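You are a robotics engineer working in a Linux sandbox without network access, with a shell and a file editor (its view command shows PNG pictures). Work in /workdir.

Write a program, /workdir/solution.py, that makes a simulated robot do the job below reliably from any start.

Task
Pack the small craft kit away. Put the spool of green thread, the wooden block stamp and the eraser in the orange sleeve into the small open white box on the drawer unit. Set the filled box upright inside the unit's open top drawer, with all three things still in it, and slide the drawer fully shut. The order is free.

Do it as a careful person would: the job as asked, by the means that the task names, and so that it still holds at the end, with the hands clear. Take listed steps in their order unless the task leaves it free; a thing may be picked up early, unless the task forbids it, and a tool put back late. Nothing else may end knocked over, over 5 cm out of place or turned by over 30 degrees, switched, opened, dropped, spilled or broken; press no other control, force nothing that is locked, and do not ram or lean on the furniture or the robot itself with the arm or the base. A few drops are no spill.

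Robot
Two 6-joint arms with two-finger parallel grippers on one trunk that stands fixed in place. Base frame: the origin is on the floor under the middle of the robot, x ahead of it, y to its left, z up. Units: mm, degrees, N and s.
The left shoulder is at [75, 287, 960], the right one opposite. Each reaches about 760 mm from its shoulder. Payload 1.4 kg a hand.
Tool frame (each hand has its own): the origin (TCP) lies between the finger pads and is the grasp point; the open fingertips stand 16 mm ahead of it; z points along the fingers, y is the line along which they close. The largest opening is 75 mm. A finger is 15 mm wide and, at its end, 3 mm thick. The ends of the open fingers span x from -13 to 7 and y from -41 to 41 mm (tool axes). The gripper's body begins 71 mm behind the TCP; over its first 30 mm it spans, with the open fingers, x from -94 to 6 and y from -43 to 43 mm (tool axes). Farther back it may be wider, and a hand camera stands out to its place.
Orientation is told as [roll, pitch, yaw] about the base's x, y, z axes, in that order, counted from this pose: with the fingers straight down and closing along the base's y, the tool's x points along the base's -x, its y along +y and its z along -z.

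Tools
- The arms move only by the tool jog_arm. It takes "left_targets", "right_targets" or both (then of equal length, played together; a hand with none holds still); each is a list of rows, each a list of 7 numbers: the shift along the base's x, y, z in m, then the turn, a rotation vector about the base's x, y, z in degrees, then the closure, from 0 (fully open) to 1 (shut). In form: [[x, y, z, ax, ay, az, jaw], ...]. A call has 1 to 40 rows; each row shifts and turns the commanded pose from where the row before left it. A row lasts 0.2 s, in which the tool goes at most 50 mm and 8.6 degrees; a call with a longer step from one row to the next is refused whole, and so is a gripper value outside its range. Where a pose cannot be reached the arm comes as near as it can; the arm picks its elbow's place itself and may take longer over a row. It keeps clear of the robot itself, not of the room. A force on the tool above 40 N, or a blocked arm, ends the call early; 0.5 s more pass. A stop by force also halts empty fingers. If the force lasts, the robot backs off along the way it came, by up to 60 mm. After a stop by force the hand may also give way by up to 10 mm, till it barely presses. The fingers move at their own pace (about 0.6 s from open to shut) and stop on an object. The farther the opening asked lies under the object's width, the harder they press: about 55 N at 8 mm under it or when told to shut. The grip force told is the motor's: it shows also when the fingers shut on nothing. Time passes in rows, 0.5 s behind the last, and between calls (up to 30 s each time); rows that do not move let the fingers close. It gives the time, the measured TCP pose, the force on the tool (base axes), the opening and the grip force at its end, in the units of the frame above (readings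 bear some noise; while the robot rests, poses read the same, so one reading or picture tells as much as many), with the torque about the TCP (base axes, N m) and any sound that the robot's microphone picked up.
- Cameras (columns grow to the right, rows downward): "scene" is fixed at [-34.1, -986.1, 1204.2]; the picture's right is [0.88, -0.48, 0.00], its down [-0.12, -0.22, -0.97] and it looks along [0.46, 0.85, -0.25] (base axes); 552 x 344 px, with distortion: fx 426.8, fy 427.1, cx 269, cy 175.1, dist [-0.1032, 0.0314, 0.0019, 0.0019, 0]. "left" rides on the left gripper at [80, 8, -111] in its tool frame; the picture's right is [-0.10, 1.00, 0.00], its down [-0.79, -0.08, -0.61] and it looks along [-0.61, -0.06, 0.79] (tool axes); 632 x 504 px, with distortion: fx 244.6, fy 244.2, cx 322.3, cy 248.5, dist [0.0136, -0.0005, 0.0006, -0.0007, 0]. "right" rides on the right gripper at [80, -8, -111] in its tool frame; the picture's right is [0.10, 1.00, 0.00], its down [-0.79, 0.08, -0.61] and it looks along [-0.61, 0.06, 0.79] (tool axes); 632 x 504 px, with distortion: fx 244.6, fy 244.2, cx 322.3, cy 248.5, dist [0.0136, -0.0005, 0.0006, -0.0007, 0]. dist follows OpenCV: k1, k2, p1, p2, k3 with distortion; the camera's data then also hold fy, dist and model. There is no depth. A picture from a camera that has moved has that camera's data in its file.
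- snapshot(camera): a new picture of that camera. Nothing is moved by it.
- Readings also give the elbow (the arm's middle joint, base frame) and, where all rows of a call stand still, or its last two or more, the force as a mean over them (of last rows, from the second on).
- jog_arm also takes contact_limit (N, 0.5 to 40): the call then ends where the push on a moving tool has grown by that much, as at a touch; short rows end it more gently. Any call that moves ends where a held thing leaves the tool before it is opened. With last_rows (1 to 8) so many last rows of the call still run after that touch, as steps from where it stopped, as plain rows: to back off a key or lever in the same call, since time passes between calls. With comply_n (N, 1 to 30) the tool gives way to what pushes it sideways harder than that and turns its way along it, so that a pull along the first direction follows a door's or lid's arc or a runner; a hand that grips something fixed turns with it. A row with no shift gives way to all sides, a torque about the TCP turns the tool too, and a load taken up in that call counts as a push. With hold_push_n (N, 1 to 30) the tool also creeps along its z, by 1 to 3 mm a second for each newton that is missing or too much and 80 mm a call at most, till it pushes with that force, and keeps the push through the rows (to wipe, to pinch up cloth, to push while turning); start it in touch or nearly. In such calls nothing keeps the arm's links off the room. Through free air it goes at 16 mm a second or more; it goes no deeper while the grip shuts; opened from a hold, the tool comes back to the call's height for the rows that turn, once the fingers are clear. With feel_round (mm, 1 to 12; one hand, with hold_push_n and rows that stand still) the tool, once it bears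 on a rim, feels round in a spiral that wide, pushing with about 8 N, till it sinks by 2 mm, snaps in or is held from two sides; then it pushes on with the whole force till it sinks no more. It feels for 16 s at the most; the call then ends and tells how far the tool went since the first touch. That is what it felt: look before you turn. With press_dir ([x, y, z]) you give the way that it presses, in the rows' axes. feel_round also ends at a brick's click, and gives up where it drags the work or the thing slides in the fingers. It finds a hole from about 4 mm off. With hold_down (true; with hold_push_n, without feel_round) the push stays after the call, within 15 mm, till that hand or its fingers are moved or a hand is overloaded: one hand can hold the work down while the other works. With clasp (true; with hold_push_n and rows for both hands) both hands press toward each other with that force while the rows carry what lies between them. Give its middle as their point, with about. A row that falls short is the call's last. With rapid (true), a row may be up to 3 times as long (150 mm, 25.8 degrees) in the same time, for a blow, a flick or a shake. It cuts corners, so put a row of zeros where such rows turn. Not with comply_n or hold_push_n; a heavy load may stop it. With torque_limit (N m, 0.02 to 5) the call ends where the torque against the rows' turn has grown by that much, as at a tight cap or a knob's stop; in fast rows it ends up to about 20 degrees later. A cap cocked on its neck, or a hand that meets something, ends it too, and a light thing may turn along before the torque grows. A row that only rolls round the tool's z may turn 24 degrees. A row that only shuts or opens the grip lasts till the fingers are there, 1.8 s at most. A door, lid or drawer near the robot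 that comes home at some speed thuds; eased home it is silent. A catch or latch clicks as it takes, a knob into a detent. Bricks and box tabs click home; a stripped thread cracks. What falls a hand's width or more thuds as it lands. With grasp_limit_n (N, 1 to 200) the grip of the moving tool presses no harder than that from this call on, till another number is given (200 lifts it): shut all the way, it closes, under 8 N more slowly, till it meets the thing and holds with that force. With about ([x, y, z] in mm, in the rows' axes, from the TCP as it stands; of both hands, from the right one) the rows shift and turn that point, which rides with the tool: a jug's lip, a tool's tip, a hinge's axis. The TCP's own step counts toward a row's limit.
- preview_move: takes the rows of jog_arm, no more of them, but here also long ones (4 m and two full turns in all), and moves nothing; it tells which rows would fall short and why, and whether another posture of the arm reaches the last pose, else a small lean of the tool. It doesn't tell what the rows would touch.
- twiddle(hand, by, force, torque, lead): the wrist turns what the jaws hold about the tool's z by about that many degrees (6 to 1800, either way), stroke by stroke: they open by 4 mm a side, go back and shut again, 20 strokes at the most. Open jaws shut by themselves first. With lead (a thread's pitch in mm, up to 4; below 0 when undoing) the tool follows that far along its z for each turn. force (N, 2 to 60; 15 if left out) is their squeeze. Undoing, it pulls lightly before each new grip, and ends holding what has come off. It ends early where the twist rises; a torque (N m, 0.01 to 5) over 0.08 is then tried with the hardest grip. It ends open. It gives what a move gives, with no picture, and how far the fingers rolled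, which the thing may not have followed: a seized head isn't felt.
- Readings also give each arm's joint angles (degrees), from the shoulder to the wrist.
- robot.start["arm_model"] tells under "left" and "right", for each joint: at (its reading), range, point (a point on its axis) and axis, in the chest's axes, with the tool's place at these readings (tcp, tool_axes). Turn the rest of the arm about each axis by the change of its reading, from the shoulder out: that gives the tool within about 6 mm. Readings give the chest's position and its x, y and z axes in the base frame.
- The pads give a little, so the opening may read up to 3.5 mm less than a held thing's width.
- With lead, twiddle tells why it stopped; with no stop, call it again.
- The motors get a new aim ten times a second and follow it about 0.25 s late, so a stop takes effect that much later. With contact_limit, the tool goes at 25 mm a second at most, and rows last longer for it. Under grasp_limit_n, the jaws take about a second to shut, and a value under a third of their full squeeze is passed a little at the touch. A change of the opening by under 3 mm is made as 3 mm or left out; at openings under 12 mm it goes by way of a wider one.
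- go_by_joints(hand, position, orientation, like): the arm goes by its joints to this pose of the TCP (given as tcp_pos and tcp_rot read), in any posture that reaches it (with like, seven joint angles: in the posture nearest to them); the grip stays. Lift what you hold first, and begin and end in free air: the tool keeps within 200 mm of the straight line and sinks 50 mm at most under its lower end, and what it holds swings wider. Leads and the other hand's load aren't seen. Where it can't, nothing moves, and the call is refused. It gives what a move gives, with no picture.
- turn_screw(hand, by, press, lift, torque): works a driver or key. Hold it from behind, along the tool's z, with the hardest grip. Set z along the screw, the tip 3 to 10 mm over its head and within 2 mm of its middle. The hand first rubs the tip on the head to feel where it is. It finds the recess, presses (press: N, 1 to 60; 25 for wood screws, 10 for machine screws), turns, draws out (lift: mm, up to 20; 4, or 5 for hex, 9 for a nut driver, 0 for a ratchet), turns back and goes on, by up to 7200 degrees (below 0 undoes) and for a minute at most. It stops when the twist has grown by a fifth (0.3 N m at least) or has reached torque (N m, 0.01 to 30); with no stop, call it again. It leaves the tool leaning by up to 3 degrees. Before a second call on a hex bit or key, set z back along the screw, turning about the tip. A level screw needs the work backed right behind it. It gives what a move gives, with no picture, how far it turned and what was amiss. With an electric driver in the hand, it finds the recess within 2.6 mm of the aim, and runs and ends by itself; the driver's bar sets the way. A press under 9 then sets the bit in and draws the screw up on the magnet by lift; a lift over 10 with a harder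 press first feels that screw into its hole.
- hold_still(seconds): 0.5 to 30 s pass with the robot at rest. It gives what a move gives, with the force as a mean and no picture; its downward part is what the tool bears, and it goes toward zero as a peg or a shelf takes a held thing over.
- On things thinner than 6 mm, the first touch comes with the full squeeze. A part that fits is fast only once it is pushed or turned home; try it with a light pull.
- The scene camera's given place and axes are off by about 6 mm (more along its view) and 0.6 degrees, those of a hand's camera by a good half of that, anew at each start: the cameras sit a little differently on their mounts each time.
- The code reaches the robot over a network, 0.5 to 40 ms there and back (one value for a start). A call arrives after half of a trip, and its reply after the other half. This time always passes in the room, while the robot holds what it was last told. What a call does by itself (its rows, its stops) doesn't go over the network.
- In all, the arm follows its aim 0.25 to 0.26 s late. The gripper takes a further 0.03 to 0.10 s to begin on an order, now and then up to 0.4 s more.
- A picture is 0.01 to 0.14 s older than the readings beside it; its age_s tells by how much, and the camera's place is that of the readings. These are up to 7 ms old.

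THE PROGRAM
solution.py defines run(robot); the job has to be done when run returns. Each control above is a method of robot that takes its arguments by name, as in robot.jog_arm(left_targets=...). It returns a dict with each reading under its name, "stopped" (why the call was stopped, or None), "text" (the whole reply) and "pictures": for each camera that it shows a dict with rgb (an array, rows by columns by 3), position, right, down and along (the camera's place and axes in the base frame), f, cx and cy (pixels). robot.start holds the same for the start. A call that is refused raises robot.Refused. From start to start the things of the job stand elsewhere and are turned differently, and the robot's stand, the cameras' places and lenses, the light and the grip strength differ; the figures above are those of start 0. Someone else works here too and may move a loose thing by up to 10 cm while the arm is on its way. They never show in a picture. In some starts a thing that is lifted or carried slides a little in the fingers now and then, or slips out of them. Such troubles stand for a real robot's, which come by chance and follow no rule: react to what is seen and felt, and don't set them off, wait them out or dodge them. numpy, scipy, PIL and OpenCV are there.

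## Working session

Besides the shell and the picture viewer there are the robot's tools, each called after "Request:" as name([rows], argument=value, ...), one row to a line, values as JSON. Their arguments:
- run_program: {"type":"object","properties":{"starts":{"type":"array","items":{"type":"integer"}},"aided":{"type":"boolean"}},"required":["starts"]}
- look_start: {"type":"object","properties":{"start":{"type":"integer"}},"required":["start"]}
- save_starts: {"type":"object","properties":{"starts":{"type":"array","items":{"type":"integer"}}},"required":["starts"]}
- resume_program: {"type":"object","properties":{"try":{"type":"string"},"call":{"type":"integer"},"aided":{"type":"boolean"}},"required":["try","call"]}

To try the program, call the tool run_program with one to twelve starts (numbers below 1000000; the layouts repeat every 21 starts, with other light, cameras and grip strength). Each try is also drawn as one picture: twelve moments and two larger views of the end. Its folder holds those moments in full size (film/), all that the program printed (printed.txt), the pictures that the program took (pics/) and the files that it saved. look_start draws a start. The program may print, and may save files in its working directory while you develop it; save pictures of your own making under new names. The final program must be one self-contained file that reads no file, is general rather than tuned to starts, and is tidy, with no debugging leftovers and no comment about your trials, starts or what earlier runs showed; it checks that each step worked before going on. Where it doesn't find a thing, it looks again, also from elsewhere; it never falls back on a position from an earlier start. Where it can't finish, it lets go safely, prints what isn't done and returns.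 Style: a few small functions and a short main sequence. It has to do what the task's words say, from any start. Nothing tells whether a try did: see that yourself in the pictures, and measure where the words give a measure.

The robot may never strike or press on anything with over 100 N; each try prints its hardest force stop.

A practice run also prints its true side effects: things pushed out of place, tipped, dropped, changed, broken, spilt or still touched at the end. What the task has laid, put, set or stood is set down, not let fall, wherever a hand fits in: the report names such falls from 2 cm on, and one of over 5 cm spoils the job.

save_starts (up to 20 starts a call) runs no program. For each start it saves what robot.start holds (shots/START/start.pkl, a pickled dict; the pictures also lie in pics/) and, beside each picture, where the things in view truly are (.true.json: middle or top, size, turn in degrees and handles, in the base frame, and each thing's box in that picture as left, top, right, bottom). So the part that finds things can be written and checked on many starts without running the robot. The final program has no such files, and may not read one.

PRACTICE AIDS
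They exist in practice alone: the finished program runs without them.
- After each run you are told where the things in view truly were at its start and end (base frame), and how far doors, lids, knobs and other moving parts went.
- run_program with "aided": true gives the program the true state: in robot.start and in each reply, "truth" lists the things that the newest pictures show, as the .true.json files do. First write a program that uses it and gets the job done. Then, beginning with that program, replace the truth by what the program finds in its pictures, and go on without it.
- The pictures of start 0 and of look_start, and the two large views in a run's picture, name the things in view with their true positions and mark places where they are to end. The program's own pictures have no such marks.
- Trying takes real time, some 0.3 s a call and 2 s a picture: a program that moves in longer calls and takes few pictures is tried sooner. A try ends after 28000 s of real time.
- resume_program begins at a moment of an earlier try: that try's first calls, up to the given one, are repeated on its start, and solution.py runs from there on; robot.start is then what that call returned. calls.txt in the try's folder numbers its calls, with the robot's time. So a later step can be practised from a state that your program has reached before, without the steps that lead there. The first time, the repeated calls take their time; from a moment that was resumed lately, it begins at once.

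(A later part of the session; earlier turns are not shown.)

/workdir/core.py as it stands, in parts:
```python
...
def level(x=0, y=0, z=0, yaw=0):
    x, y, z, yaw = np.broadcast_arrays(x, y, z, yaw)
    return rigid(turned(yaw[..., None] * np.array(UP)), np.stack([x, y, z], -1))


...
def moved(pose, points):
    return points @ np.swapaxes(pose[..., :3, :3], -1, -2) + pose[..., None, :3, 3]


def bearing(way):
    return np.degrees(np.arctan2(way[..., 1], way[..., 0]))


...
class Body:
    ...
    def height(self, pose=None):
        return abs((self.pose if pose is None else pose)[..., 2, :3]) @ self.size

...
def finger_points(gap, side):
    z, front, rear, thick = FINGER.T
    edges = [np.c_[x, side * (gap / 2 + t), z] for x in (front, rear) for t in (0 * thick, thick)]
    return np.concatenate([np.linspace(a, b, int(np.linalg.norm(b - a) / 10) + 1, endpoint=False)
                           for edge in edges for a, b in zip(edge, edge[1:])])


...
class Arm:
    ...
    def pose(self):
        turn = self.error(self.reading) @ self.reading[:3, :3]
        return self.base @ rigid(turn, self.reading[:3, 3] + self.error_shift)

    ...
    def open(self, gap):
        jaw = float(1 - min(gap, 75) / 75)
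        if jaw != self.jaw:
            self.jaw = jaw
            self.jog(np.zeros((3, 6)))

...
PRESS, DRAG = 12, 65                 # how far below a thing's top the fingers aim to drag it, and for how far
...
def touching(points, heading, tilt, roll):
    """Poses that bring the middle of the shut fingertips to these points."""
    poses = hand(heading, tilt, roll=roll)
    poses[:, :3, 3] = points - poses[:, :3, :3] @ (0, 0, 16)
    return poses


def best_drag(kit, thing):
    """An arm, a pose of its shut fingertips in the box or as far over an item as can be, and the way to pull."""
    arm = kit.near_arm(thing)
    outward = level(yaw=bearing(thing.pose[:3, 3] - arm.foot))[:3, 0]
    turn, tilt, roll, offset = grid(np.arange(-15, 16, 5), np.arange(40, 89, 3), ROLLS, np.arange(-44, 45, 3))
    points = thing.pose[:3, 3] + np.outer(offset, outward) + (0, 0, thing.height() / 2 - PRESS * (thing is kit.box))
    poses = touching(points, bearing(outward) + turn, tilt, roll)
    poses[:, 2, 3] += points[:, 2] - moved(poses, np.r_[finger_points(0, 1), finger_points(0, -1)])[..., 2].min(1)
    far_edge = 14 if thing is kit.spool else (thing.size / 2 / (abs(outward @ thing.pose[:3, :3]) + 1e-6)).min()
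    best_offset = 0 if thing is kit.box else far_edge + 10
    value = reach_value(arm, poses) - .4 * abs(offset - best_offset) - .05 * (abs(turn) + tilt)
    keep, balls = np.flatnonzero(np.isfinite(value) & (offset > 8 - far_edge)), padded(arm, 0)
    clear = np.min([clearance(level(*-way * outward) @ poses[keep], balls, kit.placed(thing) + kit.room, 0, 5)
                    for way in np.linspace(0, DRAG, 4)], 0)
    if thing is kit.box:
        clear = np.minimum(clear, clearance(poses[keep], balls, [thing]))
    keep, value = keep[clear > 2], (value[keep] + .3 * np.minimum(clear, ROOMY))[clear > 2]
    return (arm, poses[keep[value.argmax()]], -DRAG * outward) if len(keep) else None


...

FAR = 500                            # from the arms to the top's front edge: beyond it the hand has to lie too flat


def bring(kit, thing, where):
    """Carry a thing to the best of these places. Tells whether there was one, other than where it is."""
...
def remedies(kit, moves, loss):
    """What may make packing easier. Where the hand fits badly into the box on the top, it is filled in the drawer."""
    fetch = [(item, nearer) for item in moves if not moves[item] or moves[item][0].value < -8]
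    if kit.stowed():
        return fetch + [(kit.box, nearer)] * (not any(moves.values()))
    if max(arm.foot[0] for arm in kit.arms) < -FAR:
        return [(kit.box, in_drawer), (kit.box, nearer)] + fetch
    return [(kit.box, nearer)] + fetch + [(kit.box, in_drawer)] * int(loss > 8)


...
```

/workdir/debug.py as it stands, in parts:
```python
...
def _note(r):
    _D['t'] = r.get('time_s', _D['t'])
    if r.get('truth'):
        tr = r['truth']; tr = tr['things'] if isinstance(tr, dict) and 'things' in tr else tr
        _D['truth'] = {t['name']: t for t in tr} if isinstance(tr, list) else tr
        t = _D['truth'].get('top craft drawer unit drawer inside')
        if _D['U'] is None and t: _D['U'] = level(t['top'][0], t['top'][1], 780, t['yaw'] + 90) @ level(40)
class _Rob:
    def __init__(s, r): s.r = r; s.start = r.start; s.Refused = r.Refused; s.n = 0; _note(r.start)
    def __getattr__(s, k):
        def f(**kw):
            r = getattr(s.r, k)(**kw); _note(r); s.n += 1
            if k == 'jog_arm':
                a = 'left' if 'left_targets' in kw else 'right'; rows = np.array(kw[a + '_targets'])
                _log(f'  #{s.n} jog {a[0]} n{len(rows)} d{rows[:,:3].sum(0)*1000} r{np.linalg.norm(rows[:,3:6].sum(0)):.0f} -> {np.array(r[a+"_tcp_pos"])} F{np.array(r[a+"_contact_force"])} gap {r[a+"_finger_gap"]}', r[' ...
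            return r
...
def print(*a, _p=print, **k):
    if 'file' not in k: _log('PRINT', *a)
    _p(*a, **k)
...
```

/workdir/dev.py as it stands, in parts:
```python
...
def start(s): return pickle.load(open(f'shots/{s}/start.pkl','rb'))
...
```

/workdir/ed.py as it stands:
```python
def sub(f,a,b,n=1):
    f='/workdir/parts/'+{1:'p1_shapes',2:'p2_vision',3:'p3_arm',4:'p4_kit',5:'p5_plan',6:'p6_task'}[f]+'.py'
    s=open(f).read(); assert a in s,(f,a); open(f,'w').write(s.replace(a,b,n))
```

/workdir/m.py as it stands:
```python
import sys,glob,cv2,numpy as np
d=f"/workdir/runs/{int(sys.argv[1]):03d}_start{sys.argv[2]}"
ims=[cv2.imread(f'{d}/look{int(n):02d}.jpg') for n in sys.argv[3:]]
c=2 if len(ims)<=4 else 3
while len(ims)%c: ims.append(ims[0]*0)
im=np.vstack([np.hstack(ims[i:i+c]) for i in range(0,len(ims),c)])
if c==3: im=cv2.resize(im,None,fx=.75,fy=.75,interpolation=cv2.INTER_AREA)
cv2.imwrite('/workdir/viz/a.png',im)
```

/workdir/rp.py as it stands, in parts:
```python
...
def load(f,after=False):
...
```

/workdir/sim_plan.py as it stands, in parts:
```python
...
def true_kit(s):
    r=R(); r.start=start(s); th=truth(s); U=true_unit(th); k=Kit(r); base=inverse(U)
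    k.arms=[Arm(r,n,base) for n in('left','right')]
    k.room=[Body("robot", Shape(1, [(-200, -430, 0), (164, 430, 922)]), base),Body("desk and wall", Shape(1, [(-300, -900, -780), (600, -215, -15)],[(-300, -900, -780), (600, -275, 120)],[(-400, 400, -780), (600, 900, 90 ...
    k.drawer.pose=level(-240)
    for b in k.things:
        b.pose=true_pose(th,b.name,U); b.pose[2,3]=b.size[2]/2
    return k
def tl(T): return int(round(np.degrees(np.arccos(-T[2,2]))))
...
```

```bash
cd /workdir && awk '/LOOK 24 /,/LOOK 30 /' runs/027_start238/log.txt | sed -e 's/  */ /g; s/box[+-][^ ]* [^ ]* [^ ]* [^ ]* [^ ]* //' | cut -c1-200; python m.py 27 238 25 26 27 29
```

```text
[ 233| 226] LOOK 24 r (-123,78,93 t57 h88) corr[ 2.2 -0.5 -0.1 -0.4 0.6 -0.1] sta-[0 -1 0](191,-130,14 y155)e(-1,-3,0 y-1) era+[8 10 10](38,158,6 y149)e(2,3,0 y0) spo-[0 -1 0](-127,84,-107 y105)e(-1,4
[ 233| 226] DRAG stamp
[ 235| 227] #138 jog r n3 d[0. 0. 0.] r0 -> [509. 51.2 866.8] F[-0.2 -0.2 -2.4] gap 0.0 
[ 244| 231] #139 jog r n40 d[ 212.6 -151.3 -0.6] r109 -> [721.6 -94.8 886.6] F[-1. 0.3 2.2] gap 0.0 
[ 248| 232] #140 jog r n16 d[ 84.8 -54.9 -4. ] r44 -> [ 806.1 -155.9 873. ] F[-14.7 -3.7 2.7] gap 0.0 
[ 249| 235] LOOK 25 r (165,-135,103 t80 h-46) corr[-7.4 -3.8 3. -2.7 1.5 -0.1] sta+[8 9 10](192,-129,14 y156)e(0,-2,0 y-0) era-[0 -1 0](38,158,6 y149)e(2,3,0 y0) spo-[0 -1 0](-127,84,-107 y105)e(-1,4,
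[ 250| 235] #143 jog r n2 d[ 8.4 7.9 -3.8] r4 -> [ 816.5 -149.9 871.3] F[ 5.9 1. -0.5] gap 0.0 
[ 251| 236] #144 jog r n2 d[ -0.5 -1.8 -16.3] r1 -> [ 816.1 -149.4 863. ] F[-1.7 -0.4 1.7] gap 0.0 
[ 252| 236] #145 jog r n1 d[ -0.9 -3. -13.2] r2 -> [ 815.7 -152.2 850.6] F[ 5.6 1.4 -2.5] gap 0.0 
[ 252| 236] lower to (175,-129,82 t82 h-45) left [ 0. 2.5 2. 0. 0.1 -0. ]
[ 253| 236] #146 jog r n2 d[ -5.3 4.1 -24.1] r1 -> [ 811.2 -149.3 823.3] F[ 5.7 1. -1.4] gap 0.0 
[ 253| 236] lower to (175,-129,57 t82 h-45) left [ 4.5 -0.5 4.3 -0.2 -0.7 0.3]
[ 254| 239] LOOK 26 r (169,-130,52 t81 h-46) corr[-1. -1. -0.9 -0.4 0. -0.2] sta+[7 9 10](193,-128,14 y155)e(1,-1,0 y-1) era-[0 -1 0](38,158,6 y149)e(2,3,0 y0) spo-[0 -1 0](-127,84,-107 y105)e(-1,4,-1
[ 256| 239] #149 jog r n1 d[ 3.9 -1.6 23.1] r2 -> [ 808.5 -149.2 823.7] F[ 8.5 2.2 -4.6] gap 0.0 
[ 257| 239] #150 jog r n1 d[ -0.3 2.2 -12.7] r2 -> [ 812.1 -148. 820.9] F[-5. -0.7 3.2] gap 0.0 
[ 257| 240] #151 jog r n1 d[ 2.3 -3.1 23.5] r3 -> [ 812.1 -149.3 835. ] F[ 1.3 0.3 -2.7] gap 0.0 
[ 258| 240] #152 jog r n2 d[ -6.3 1.9 -35.8] r2 -> [ 810.8 -148.2 826.2] F[-9.6 -1.7 4.1] gap 0.0 
[ 259| 241] #153 jog r n1 d[ -3.5 -4.2 -19.3] r2 -> [ 806.9 -150.3 805.2] F[-3.1 -0.5 2.3] gap 0.0 
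[ 259| 241] lower to (175,-129,43 t82 h-45) left [ 9.9 2.2 8.3 0. -0.9 -0.3]
[ 262| 242] #154 jog r n12 d[-50.6 -6.4 16.5] r3 -> [ 753.8 -159.4 805.4] F[ 5.4 1.2 -3.5] gap 0.0 
[ 263| 243] #155 jog r n4 d[-1.2 -0.2 76.9] r1 -> [ 753.5 -159.2 882.6] F[ 8.3 2.1 -3.3] gap 0.0 
[ 265| 243] #156 jog r n3 d[0. 0. 0.] r0 -> [ 753.5 -158.9 882.4] F[ 3. 0.5 -1.1] gap 74.9 
[ 273| 246] #157 jog r n36 d[-72.5 -17.6 16.8] r100 -> [ 678.6 -176.9 894. ] F[11.7 1.5 0. ] gap 74.9 
[ 274| 249] LOOK 27 r (45,-151,122 t50 h11) corr[ 8.6 4.9 -2. 1.7 -0.2 0.7] sta+[8 10 10](192,-128,14 y155)e(0,-1,0 y-1) era-[6 8 2](38,158,6 y149)e(2,3,0 y0) spo-[0 -1 0](-127,84,-107 y105)e(-1,4,-1 
[ 274| 249] DRAG stamp
[ 277| 251] #160 jog r n3 d[0. 0. 0.] r0 -> [ 679.2 -176.5 893.6] F[ 5.8 1.2 -0.1] gap 0.0 
[ 284| 253] #161 jog r n35 d[124.8 23.8 -40.2] r98 -> [ 806.1 -152.8 870. ] F[ 7.8 1.7 -0.6] gap 0.0 
[ 285| 255] LOOK 28 r (166,-131,98 t76 h-46) corr[-6.9 -2.5 0.4 -1.4 0.3 -0.4] sta+[8 9 10](193,-128,14 y156)e(1,-1,0 y-0) era-[0 -1 0](38,158,6 y149)e(2,3,0 y0) spo-[0 -1 0](-127,84,-107 y105)e(-1,4,
[ 287| 256] #164 jog r n1 d[ 6.3 -0.9 -7.7] r2 -> [ 810.5 -151.5 849.2] F[-3.8 -0.6 -0.1] gap 0.0 
[ 288| 256] #165 jog r n2 d[ 4.5 1.2 32.2] r4 -> [ 816.6 -149.3 878.5] F[ 7.6 1. -2.4] gap 0.0 
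[ 289| 257] #166 jog r n4 d[ -6. -0.9 -45.6] r3 -> [ 811.2 -149.6 854.8] F[4.7 0.8 0.3] gap 0.0 
[ 290| 257] #167 jog r n1 d[ 0.2 -2.2 -9.9] r2 -> [ 811.8 -151.3 843. ] F[-5.7 -0.8 3.3] gap 0.0 
[ 290| 257] lower to (173,-129,76 t76 h-46) left [ 1. 0.6 4.3 -0. -0.7 -0. ]
[ 291| 257] #168 jog r n2 d[ -3.7 2.3 -22.5] r1 -> [ 808. -150.4 817.1] F[-0.7 0.3 2.2] gap 0.0 
[ 291| 257] lower to (173,-129,51 t76 h-46) left [ 4.7 -0.4 5.2 0.2 -0.5 0.2]
[ 292| 258] #169 jog r n1 d[ 5.1 -2.9 23.7] r2 -> [ 808.7 -150. 821.3] F[10.9 0.3 -3.9] gap 0.0 
[ 293| 260] LOOK 29 r (169,-129,49 t76 h-45) corr[-0.2 -0.1 -1.3 -0.1 -0.1 0. ] sta+[8 9 10](193,-129,14 y155)e(1,-2,0 y-1) era-[0 -1 0](38,158,6 y149)e(2,3,0 y0) spo-[0 -1 0](-127,84,-107 y105)e(-1,4
[ 294| 260] #172 jog r n1 d[ 1.5 -3.6 3.5] r1 -> [ 809.5 -153.9 820.9] F[-1.8 -0.3 -2. ] gap 0.0 
[ 295| 261] #173 jog r n1 d[ -6.2 1.6 -30.9] r1 -> [ 811.2 -152.3 820.5] F[-5.6 1. 3.4] gap 0.0 
[ 296| 261] #174 jog r n1 d[ 0.1 -1.3 6.9] r1 -> [ 806.6 -153.4 808.9] F[-3.7 -0.6 0.6] gap 0.0 
[ 296| 261] lower to (173,-130,37 t76 h-46) left [ 6.8 0.9 0.4 -0. -0.1 -0. ]
[ 299| 262] #175 jog r n13 d[-57.3 -11.3 -12.2] r0 -> [ 748.6 -166.7 796.4] F[ 9.3 2.5 -5.3] gap 0.0 
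[ 300| 265] #176 jog r n5 d[-1.6 0.1 78.2] r1 -> [ 747.9 -166.9 875.7] F[ 6.7 1.2 -3.5] gap 0.0 
[ 302| 265] #177 jog r n3 d[0. 0. 0.] r0 -> [ 747.4 -167.3 874.3] F[ 3.3 0.5 -2.1] gap 74.8 
[ 310| 268] #178 jog r n35 d[-67.5 -10.1 26.8] r99 -> [ 679.1 -181. 898.3] F[2.1 0. 0.1] gap 74.8 
[ 311| 272] LOOK 30 r (46,-155,127 t50 h10) corr[ 7.2 1.6 0.5 1.6 -0.3 0.3] sta+[8 10 10](192,-128,14 y156)e(0,-1,1 y-0) era-[5 4 2](38,158,6 y149)e(2,3,0 y0) spo-[0 -1 0](-127,84,-107 y105)e(-1,4,-1 
```

View /workdir/viz/a.png

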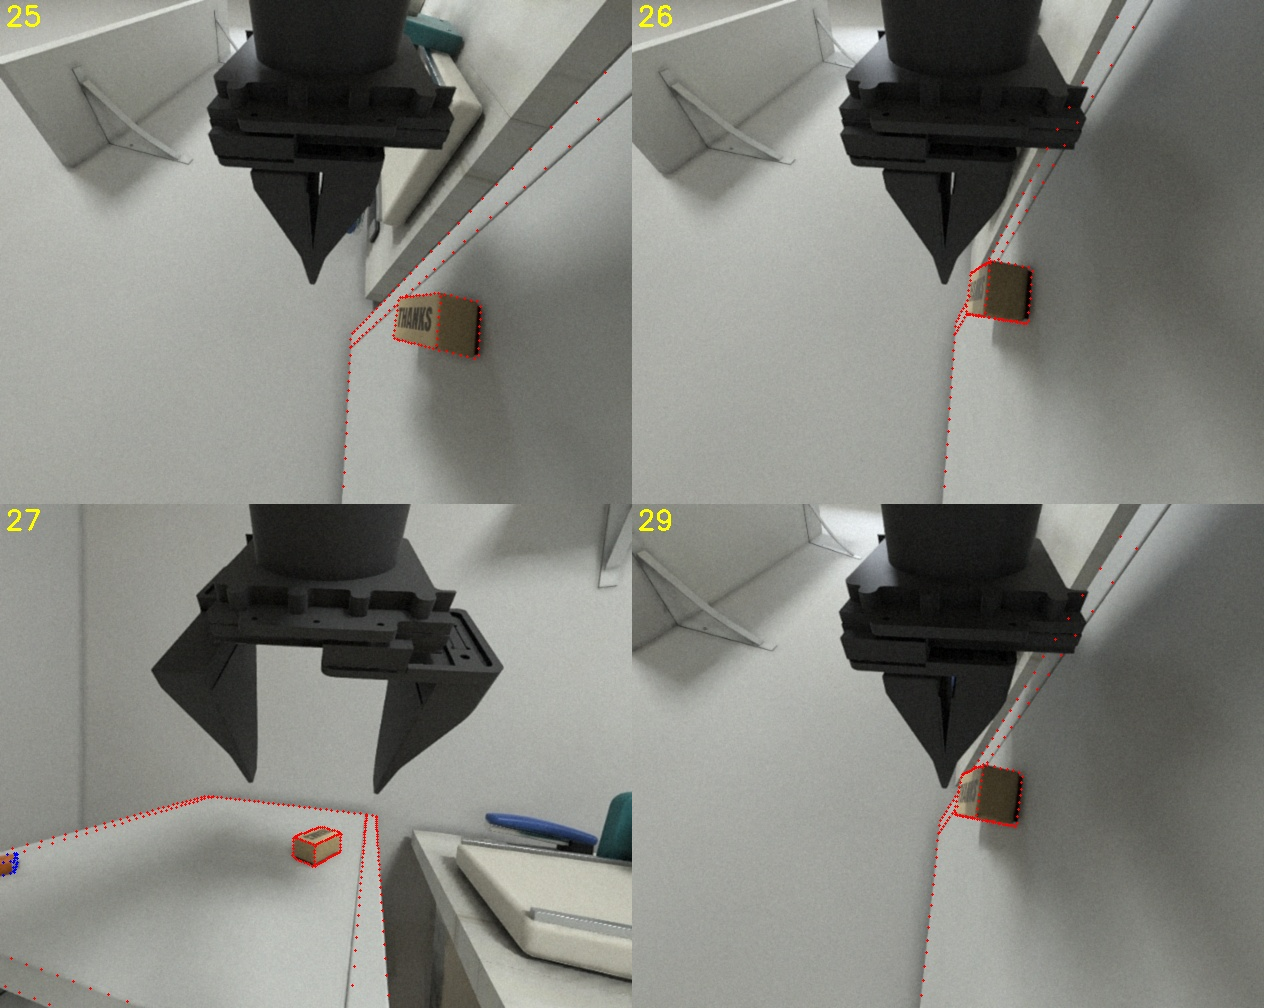

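```bash
cd /workdir && cat ed.py build.py && cat mc.py && sed -n 1,14p runs/027_start238/log.txt | cut -c1-300 && grep -n "LOOK [789] " runs/027_start238/log.txt | cut -c1-330
```

```text
def sub(f,a,b,n=1):
    f='/workdir/parts/'+{1:'p1_shapes',2:'p2_vision',3:'p3_arm',4:'p4_kit',5:'p5_plan',6:'p6_task'}[f]+'.py'
    s=open(f).read(); assert a in s,(f,a); open(f,'w').write(s.replace(a,b,n))
import glob,sys
core=''.join(open(f).read() for f in sorted(glob.glob('/workdir/parts/p*.py')))
open('/workdir/core.py','w').write(core)
if len(sys.argv)>1:
    open('/workdir/solution.py','w').write(core+''.join('\n'+open(f).read() for f in sys.argv[1:] if f!='final'))
# offline Monte-Carlo of the packing policy: python mc.py POLICY first_seed n_seeds [layouts]
import os; os.environ['OMP_NUM_THREADS']=os.environ['OPENBLAS_NUM_THREADS']='1'
from sim_plan import *
import sim_plan, core, re
from multiprocessing import Pool
G=dict()
def shove(k,b,r):
    for _ in range(200):
        d=r.uniform(40,100); a=r.uniform(0,360)
        p=nudged(b.pose,(d*np.cos(np.radians(a)),d*np.sin(np.radians(a)),0,0,0,r.uniform(-40,40)))
        pts=moved(p,b.shape.edges[:,:3])
        if pts[:,0].min()>3 and abs(pts[:,1]).max()<195 and pts[:,0].max()<400 and clearance(p[None],thing_balls(b,np.eye(4)),[solid(o) for o in k.things if o not in k.with_contents(b) and o.pose is not None and o.pose[2,3]>0])[0]>5:
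            if np.linalg.norm(p[:2,3]-k.near_arm(b).foot[:2])<max(720,np.linalg.norm(b.pose[:2,3]-k.near_arm(b).foot[:2])):
                k.shift(b,p); OUT.append('SHOVE-'+b.name[:3]); return
def do2(k,b,m,where):
    r=G['r']; G['n']+=1
    if G['n']==G['at'] and b.inside is None and b.pose[2,3]>0: shove(k,b,r); raise Trouble('moved')
    do(k,b,m,where); k.shift(b,nudged(b.pose,(*r.normal(0,1.3,2),0,0,0,r.normal(0,2))))
core.carry=do2
def one(a):
    s,seed=a; r=np.random.default_rng(seed*100+s); core.RNG.bit_generator.state=np.random.default_rng(seed).bit_generator.state
    G.update(r=r,n=0,at=r.integers(1,5) if seed%3 else -1); k=true_kit(s)
    for b in k.things: k.shift(b,nudged(b.pose,(*r.normal(0,1.5,2),0,0,0,r.normal(0,1.5))))
    for b in k.things: b.seen=1
    try: return s,seed,simulate(k)
    except Exception as e: return s,seed,' '.join(OUT)+' CRASH '+repr(e)
def cost(t):
    steps=re.findall(r'(\w+)>(\w+)\[\w(-?\d+) w\d+ g(-?\d+) c(\d+)(?: \+(\d+))?',t)
    return dict(n=len(steps),drag=t.count('DRAG'),tight=sum(int(x[4])<5 for x in steps),poor=sum(int(x[3])<-5 for x in steps),d12=sum(x[5]=='12' for x in steps),
                drop=sum(int(x[5] or 0)>15 for x in steps),fail=int(any(w in t for w in('LOOP','FAIL','CRASH'))),first=int(not re.search(r'box>wer\[[^]]*\]$',t)))
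if __name__=='__main__':
    if sys.argv[1]!='-': exec(open('/workdir/policies.py').read()); core.pack_one=globals()[sys.argv[1]]
    jobs=[(s,seed) for s in [int(a) for a in sys.argv[4:]] or range(21) for seed in range(int(sys.argv[2]),int(sys.argv[2])+int(sys.argv[3]))]
    with Pool(2) as p: res=p.map(one,jobs,1)
    open(f'/tmp/mc_{sys.argv[1]}.txt','w').write('\n'.join(f'{s} {seed} {t}' for s,seed,t in res))
    cs=[cost(t) for _,_,t in res]; print(sys.argv[1],len(cs),{k:sum(c[k] for c in cs) for k in cs[0]},'bad',[(s,seed) for (s,seed,_),c in zip(res,cs) if c['fail'] or c['drop']])
[    6|   9]   #2 jog l n10 d[ 30.9 190.    1. ] r1 -> [ 289.8  280.4 1015.7] F[ 4.4 -1.9  2.9] gap 75.0 
[   12|  11]   #3 jog r n26 d[341.9 382.1 -22.7] r45 -> [588.  -97.6 993.1] F[-4.1 -1.6  0.4] gap 75.0 
[   13|  27] LOOK 1 r (-44,-68,221 t42 h24) corr[-5.2 -1.9  8.3  0.9 -2.4  3.3] box+[7 6 9](79,-16,22 y174)e(3,2,0 y-0) sta+[8 10 10](105,-118,14 y160)e(2,-0,0 y0) era+[8 10 10](53,190,6 y5)e(1,2,-0 y1) spo+[7 9 10](105,-189,22 y5)e(2,-1,0 y0) dr-240
[   19|  29]   #6 jog r n5 d[ 22.2  14.2 -65.8] r4 -> [612.8 -81.3 935.4] F[ 0.7 -0.1  2. ] gap 75.0 
[   20|  42] LOOK 2 r (-19,-54,163 t46 h21) corr[ 0.1 -1.2 -0.5 -0.2 -0.1  0.2] box+[7 6 9](77,-16,22 y174)e(1,2,0 y-0) sta+[7 10 10](104,-118,14 y160)e(1,-0,0 y-0) era+[8 9 10](53,190,6 y5)e(1,2,-0 y1) spo+[7 9 10](105,-189,22 y4)e(2,-1,0 y0) dr-240
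[   20|  50] CARRY box in_drawer right from (53,-62,37 t55 h-6) w3 gap31 g-3 to (-75,26,-94 t55 h90) v-3 c14
[   27|  52]   #9 jog r n3 d[0. 0. 0.] r0 -> [612.6 -81.3 932.5] F[-0.3  0.3  1.6] gap 30.7 
[   29|  53]   #10 jog r n10 d[ 73.4  -7.5 -77.5] r29 -> [683.5 -89.6 851.6] F[-5.9 -3.1  1. ] gap 30.7 
[   30|  56] LOOK 3 r (51,-65,76 t54 h-6) corr[-0.3 -2.3 -3.1 -0.6  0.9  0.1] box+[8 7 9](79,-17,22 y173)e(3,1,0 y-1) sta+[8 9 10](102,-118,14 y160)e(-1,-0,0 y-0) era-[0 -1 0](53,190,6 y5)e(1,2,-0 y1) spo+[7 9 10](106,-190,22 y5)e(3,-2,0 y0) dr-240
[   32|  57]   #13 jog r n1 d[4.  1.8 3.6] r2 -> [690.2 -86.5 858.2] F[5.8 1.7 1. ] gap 30.7 
[   33|  58]   #14 jog r n2 d[ -3.7  -4.4 -24.6] r2 -> [687.  -89.4 835.6] F[3.7 2.5 2.5] gap 30.7 
[   33|  58]  lower to (55,-63,62 t55 h-7) left [ 0.5  1.6  1.9 -0.1  0.  -0.1]
[   34|  58]   #15 jog r n2 d[ -0.7   3.7 -22.7] r1 -> [687.6 -86.  814.4] F[-13.   -7.9   1.5] gap 30.7 
[   34|  58]  lower to (55,-63,37 t55 h-7) left [-0.1 -1.8 -1.9  0.1 -0.1  0. ]
39:[   70|  91] LOOK 7 r (-78,29,93 t59 h90) corr[ 0.5  0.6 -1.  -0.   0.2  0. ] box-[6 5 2](-124,45,-109 y90)e(2,-2,0 y0) sta-[0 -1 0](102,-118,14 y160)e(-89,10,0 y-2) era+[8 9 10](53,191,6 y5)e(1,3,-0 y1) spo-[0 -1 0](107,-190,22 y5)e(4,-2,0 y0) dr-241
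45:[   86| 110] LOOK 8 r (79,-114,91 t62 h-18) corr[-1.2 -0.9 -2.9 -2.7  2.6  0.4] box-[0 -1 0](-124,45,-109 y90)e(2,-2,0 y0) sta+[8 9 10](192,-127,14 y161)e(1,1,0 y-1) era-[0 -1 0](53,191,6 y5)e(1,3,-0 y1) spo+[7 10 10](108,-190,22 y5)e(5,-2,0 y0) dr-241
49:[   96| 117] LOOK 9 r (-133,39,83 t23 h35) corr[ 2.4  4.4 -3.   2.  -0.6 -0.2] box+[9 8 7](-127,49,-109 y89)e(-1,2,0 y-1) sta+[9 9 10](193,-128,14 y161)e(2,-0,0 y-1) era+[7 10 10](53,190,6 y5)e(1,2,-0 y1) spo-[0 -1 0](108,-190,22 y5)e(5,-2,0 y0) dr-241
```

```bash
cd /workdir && cat > /tmp/sh.py <<'E'
import glob,re,pickle,numpy as np,sys
sys.path.insert(0,'/workdir')
from core import *
N=['thread spool','storage box','wood block stamp','eraser']
tot=0
for d in sorted(glob.glob('runs/0[12]*_start*')):
    n=int(d[5:8])
    if n not in (14,15,19,24,25,27): continue
    tot+=1
    log=open(d+'/log.txt').read()
    for m in re.finditer(r'PRINT Starting afresh: the (\w+) (lies elsewhere|is not where)',log):
        k=len(re.findall('LOOK ',log[:m.start()]))
        name=[x for x in N if m.group(1) in x][0]
        tr=[]
        for j in range(max(k-6,1),k+3):
            try: p=pickle.load(open(f'{d}/look{j:02d}.pkl','rb'))
            except: continue
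            t=p['truth'].get(name)
            if t and 'centre' in t: tr.append(np.array(t['centre']+[t.get('yaw',0)]))
        a,b=tr[0],tr[-1]
        jumps=[(x,y) for x,y in zip(tr,tr[1:]) if np.linalg.norm((x-y)[:2])>15]
        if jumps:
            a,b=jumps[-1]
            r=lambda p:min(np.hypot(p[0]-60,p[1]-s*300) for s in (1,-1))
            print(d[5:],'L%d'%(int(d.split('start')[1])%21),k,m.group(1),a.round(),(b-a).round(),'|%.0f| r %.0f -> %.0f'%(np.linalg.norm((b-a)[:2]),r(a),r(b)))
print(tot)
E
python /tmp/sh.py; cat sim_plan.py
```

```text
014_start119 L14 12 spool [683. 355. 801. -54.] [95. 17.  0.  2.] |97| r 625 -> 722
015_start135 L9 19 eraser [618.  72. 786.  15.] [ 65.  13.   0. -10.] |66| r 603 -> 659
015_start139 L13 24 eraser [ 568.   76.  786. -149.] [44. 12.  0.  2.] |46| r 555 -> 591
015_start143 L17 54 stamp [ 352.   -1.  669. -118.] [165. -98. 205. -32.] |192| r 418 -> 499
015_start145 L19 13 eraser [434. 512. 786. -18.] [39. 56.  0.  1.] |68| r 430 -> 492
015_start146 L20 3 box [688. -26. 802. -14.] [-22.  50.   0.  -1.] |55| r 685 -> 666
019_start154 L7 14 eraser [ 683.  158.  786. -176.] [ 78. -47.   0.   0.] |91| r 639 -> 726
019_start159 L12 12 spool [766. -74. 801. -90.] [-63.  35.   0.  -3.] |72| r 741 -> 694
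019_start164 L17 3 box [546.  56. 802. 149.] [25. 17.  0. -1.] |30| r 544 -> 559
027_start214 L4 25 eraser [612. 125. 786. 150.] [ 64. -71.   0.   0.] |96| r 579 -> 663
027_start238 L7 8 stamp [ 734. -148.  793.  160.] [ 88. -10.   0.   2.] |89| r 691 -> 775
027_start259 L7 37 spool [ 665.   58.  801. -123.] [ 39. -83.   0.   0.] |92| r 652 -> 700
54
from dv import *
import sys, core
class R: pass
def true_kit(s):
    r=R(); r.start=start(s); th=truth(s); U=true_unit(th); k=Kit(r); base=inverse(U)
    k.arms=[Arm(r,n,base) for n in('left','right')]
    k.room=[Body("robot", Shape(1, [(-200, -430, 0), (164, 430, 922)]), base),Body("desk and wall", Shape(1, [(-300, -900, -780), (600, -215, -15)],[(-300, -900, -780), (600, -275, 120)],[(-400, 400, -780), (600, 900, 900)]), np.eye(4))]
    k.drawer.pose=level(-240)
    for b in k.things:
        b.pose=true_pose(th,b.name,U); b.pose[2,3]=b.size[2]/2
    return k
def tl(T): return int(round(np.degrees(np.arccos(-T[2,2]))))
OUT=[]
def do(k,b,m,where):
    tag=where.__name__[-6:]; g=m.grasp; pose=m.place; fl=pose[2,3]-b.height(pose)/2; drop=(m.tool@g.grip-pose)[2,3]
    loc=(inverse(k.box.pose)@pose)[:2,3] if where is in_box else pose[:2,3]
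    OUT.append(f'{b.name[:3]}>{tag[-3:]}[{g.arm.name[0]}{tl(g.tool)} w{g.width:.0f} g{g.value:.0f} c{m.clear:.0f}'+(f' +{drop:.0f}' if drop>1 else '')+(' st' if where is in_box and fl>8 else '')+f' {loc[0]:.0f},{loc[1]:.0f}]')
    k.shift(b,pose)
def dr(k,b):
    p=best_drag(k,b)
    if p is None: return False
    OUT.append('DRAG-'+b.name[:3]); k.shift(b,level(*p[2])@b.pose); return True
core.carry=do; core.drag=dr; core.take_turn=core.look_at=core.survey=lambda *a:None
def simulate(k):
    OUT.clear(); f=[]
    try:
        for i in range(20):
            try:
                if core.pack(k,f): break
            except Trouble as t:
                if str(t)!='moved': raise
        else: OUT.append('LOOP')
    except Trouble as t: OUT.append('FAIL '+str(t))
    return ' '.join(OUT)
if __name__=='__main__':
  for s in [int(a) for a in sys.argv[1:]] or range(21):
    t=time.time(); print(s,simulate(true_kit(s)),f'{time.time()-t:.0f}s',flush=True)
```

```bash
cd /workdir && cp -r parts /tmp/parts_r27 && python - <<'E'
from ed import sub
# policy: literal order, drawer as last remedy
sub(6,'''FAR = 500                            # from the arms to the top's front edge: beyond it the hand has to lie too flat


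''','')
sub(6,'''    if max(arm.foot[0] for arm in kit.arms) < -FAR:
        return [(kit.box, in_drawer), (kit.box, nearer)] + fetch
''','')
sub(5,'''    points = thing.pose[:3, 3] + np.outer(offset, outward) + (0, 0, thing.height() / 2 - PRESS * (thing is kit.box))
    poses = touching(points, bearing(outward) + turn, tilt, roll)
    poses[:, 2, 3] += points[:, 2] - moved(poses, np.r_[finger_points(0, 1), finger_points(0, -1)])[..., 2].min(1)
''','''    height = thing.height() / 2 + 3 - PRESS * (thing is kit.box)
    poses = touching(thing.pose[:3, 3] + np.outer(offset, outward) + (0, 0, height), bearing(outward) + turn, tilt, roll)
''')
s=open('debug.py').read()
s=s.replace("""            if k == 'jog_arm':
""","""            if k in ('jog_arm', 'hold_still'):
                with open('jogs.pkl', 'ab') as jf: _pickle.dump((s.n, k, kw, {q: v for q, v in r.items() if q not in ('truth', 'pictures', 'text')}), jf)
            if k == 'jog_arm':
""")
s=s.replace("s.n = 0; _note(r.start)","s.n = 0; _note(r.start); _pickle.dump((0, 'start', {}, {q: v for q, v in r.start.items() if q not in ('truth', 'pictures', 'text')}), open('jogs.pkl', 'wb'))")
open('debug.py','w').write(s)
E
python build.py debug.py && cat > /tmp/dg.py <<'E'
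import sys; sys.path.insert(0,'/workdir')
from sim_plan import *
k=true_kit(7)
def roll(T): return np.degrees(np.arctan2(T[2,1],-T[2,0]))
for b in k.things:
  for yaw in (160,70):
    print(b.name,yaw,end=': ')
    for o in k.things: o.pose=None
    for x in range(130,240,15):
        b.pose=level(x,-128,b.size[2]/2,yaw); k.box.pose=k.box.pose if b is k.box else level(-120,0,-109)
        p=best_drag(k,b); r=np.linalg.norm(b.pose[:2,3]-k.arms[1].foot[:2])
        if p is None: print('%.0f -'%r,end=' | '); continue
        tip=moved(p[1],np.array([[0,0,16.]]))[0]
        print('%.0f o%.0f t%d r%.0f'%(r,np.linalg.norm(tip[:2]-k.arms[1].foot[:2])-r,tl(p[1]),roll(p[1])),end=' | ')
    print()
E
python /tmp/dg.py
```

```text
box 160: 715 o1 t61 r0 | 730 o-2 t61 r45 | 745 o1 t61 r90 | 759 o-23 t70 r-45 | 774 o-26 t70 r-45 | 789 - | 804 - | 818 - | 
box 70: 715 o1 t61 r0 | 730 o1 t55 r90 | 745 o-2 t58 r90 | 759 o-8 t70 r-45 | 774 - | 789 - | 804 - | 818 - | 
stamp 160: 715 o40 t70 r90 | 730 o40 t70 r90 | 745 o28 t73 r90 | 759 o13 t73 r90 | 774 o-2 t70 r90 | 789 o-17 t70 r90 | 804 - | 818 - | 
stamp 70: 715 o28 t64 r90 | 730 o28 t70 r90 | 745 o28 t73 r90 | 759 o13 t73 r90 | 774 o-2 t70 r90 | 789 - | 804 - | 818 - | 
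eraser 160: 715 o31 t64 r90 | 730 o31 t64 r90 | 745 o22 t67 r90 | 759 o7 t67 r90 | 774 o-8 t67 r90 | 789 - | 804 - | 818 - | 
eraser 70: 715 o22 t61 r90 | 730 o22 t64 r90 | 745 o22 t67 r90 | 759 o7 t67 r90 | 774 - | 789 - | 804 - | 818 - | 
spool 160: 715 o25 t61 r90 | 730 o25 t67 r90 | 745 o22 t79 r90 | 759 o19 t79 r90 | 774 o4 t79 r90 | 789 - | 804 - | 818 - | 
spool 70: 715 o25 t61 r90 | 730 o25 t67 r90 | 745 o22 t79 r90 | 759 o19 t79 r90 | 774 o4 t79 r90 | 789 - | 804 - | 818 - | 
```

Request:
resume_program(try="027_start238", call=137, aided=true)

```text
start 238: the program ran to its end; ended at 1168 s after 527 calls; force stops 0; side effects: none; picture: runs/028_start238/film.png
truly, at the start (base frame, mm): thread spool middle [734.0, -218.0, 801.0], turned -173.0 degrees; storage box middle [707.0, -48.0, 802.0], turned -6.0 degrees; wood block stamp middle [734.0, -148.0, 793.0], turned 160.0 degrees; eraser middle [683.0, 158.0, 786.0], turned -176.0 degrees; top craft drawer unit drawer inside top [591.0, -30.0, 649.0], turned -90.0 degrees; top craft drawer unit drawer middle [508.0, -30.0, 680.0], slid to 240.0 (shut 0.0, open 335.0); punch plunger middle [509.0, -380.0, 800.0], slid to -0.0 (shut 0.0, open 16.0); punch lever middle [541.0, -380.0, 808.0], turned to -9.0 degrees (shut -9.0, open 2.0); orange card strip middle [525.0, -590.0, 760.0], its own corners [[457.0, -619.0, 760.0], [597.0, -606.0, 760.0], [593.0, -561.0, 760.0], [453.0, -574.0, 760.0]], 100% lying open; circle punch middle [541.0, -380.0, 784.0], turned -90.0 degrees; brown kraft card middle [535.0, -715.0, 760.0], its own corners [[458.0, -764.0, 760.0], [606.0, -771.0, 760.0], [612.0, -666.0, 760.0], [464.0, -659.0, 760.0]], 100% lying open
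truly, at the end (base frame, mm): thread spool middle [505.0, 50.0, 674.0], turned -78.0 degrees; storage box middle [505.0, 17.0, 671.0], turned 90.0 degrees; wood block stamp middle [799.0, -160.0, 793.0], turned 159.0 degrees; eraser middle [667.0, 125.0, 786.0], turned 149.0 degrees; top craft drawer unit drawer inside top [591.0, -30.0, 649.0], turned -90.0 degrees; top craft drawer unit drawer middle [508.0, -30.0, 680.0], slid to 240.0 (shut 0.0, open 335.0); punch lever middle [541.0, -380.0, 808.0], turned to -9.0 degrees (shut -9.0, open 2.0); circle punch middle [541.0, -380.0, 784.0], turned -90.0 degrees; punch plunger middle [509.0, -380.0, 800.0], slid to -0.0 (shut 0.0, open 16.0); stapler arm middle [1000.0, -471.0, 801.0], turned to -0.0 degrees (shut 0.0, open 9.0); press roller middle [825.0, -535.0, 831.0], turned to 0.0 degrees (shut 0.0, open 360.0); embossing press middle [825.0, -535.0, 819.0], turned -90.0 degrees; press crank middle [699.0, -535.0, 863.0], turned to 0.0 degrees (shut 0.0, open 360.0); stapler middle [1000.0, -470.0, 776.0], turned -86.0 degrees
truly, parts that move: top craft drawer unit drawer slides from 0 (shut) to 335 (open) mm: 240 at the start, 240 to 240 on the way, 240 at the end; punch plunger slides from 0 (shut) to 16 (open) mm: -0 at the start, -0 to -0 on the way, -0 at the end; punch lever turns from -9 (shut) to 2 (open) degrees: -9 at the start, -9 to -9 on the way, -9 at the end; second craft drawer unit drawer slides from 0 (shut) to 335 (open) mm: 0 at the start, 0 to 0 on the way, 0 at the end; third craft drawer unit drawer slides from 0 (shut) to 335 (open) mm: 0 at the start, 0 to 0 on the way, 0 at the end; press crank turns from 0 (shut) to 360 (open) degrees: 0 at the start, 0 to 0 on the way, 0 at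 the end; fourth craft drawer unit drawer slides from 0 (shut) to 335 (open) mm: 0 at the start, 0 to 0 on the way, 0 at the end; press roller turns from 0 (shut) to 360 (open) degrees: 0 at the start, 0 to 0 on the way, 0 at the end
Starting afresh: something is in the right hand's way
Starting afresh: something is in the right hand's way
Stopped: too many attempts
Not done: the filled box is not in the drawer; the drawer is not shut
```

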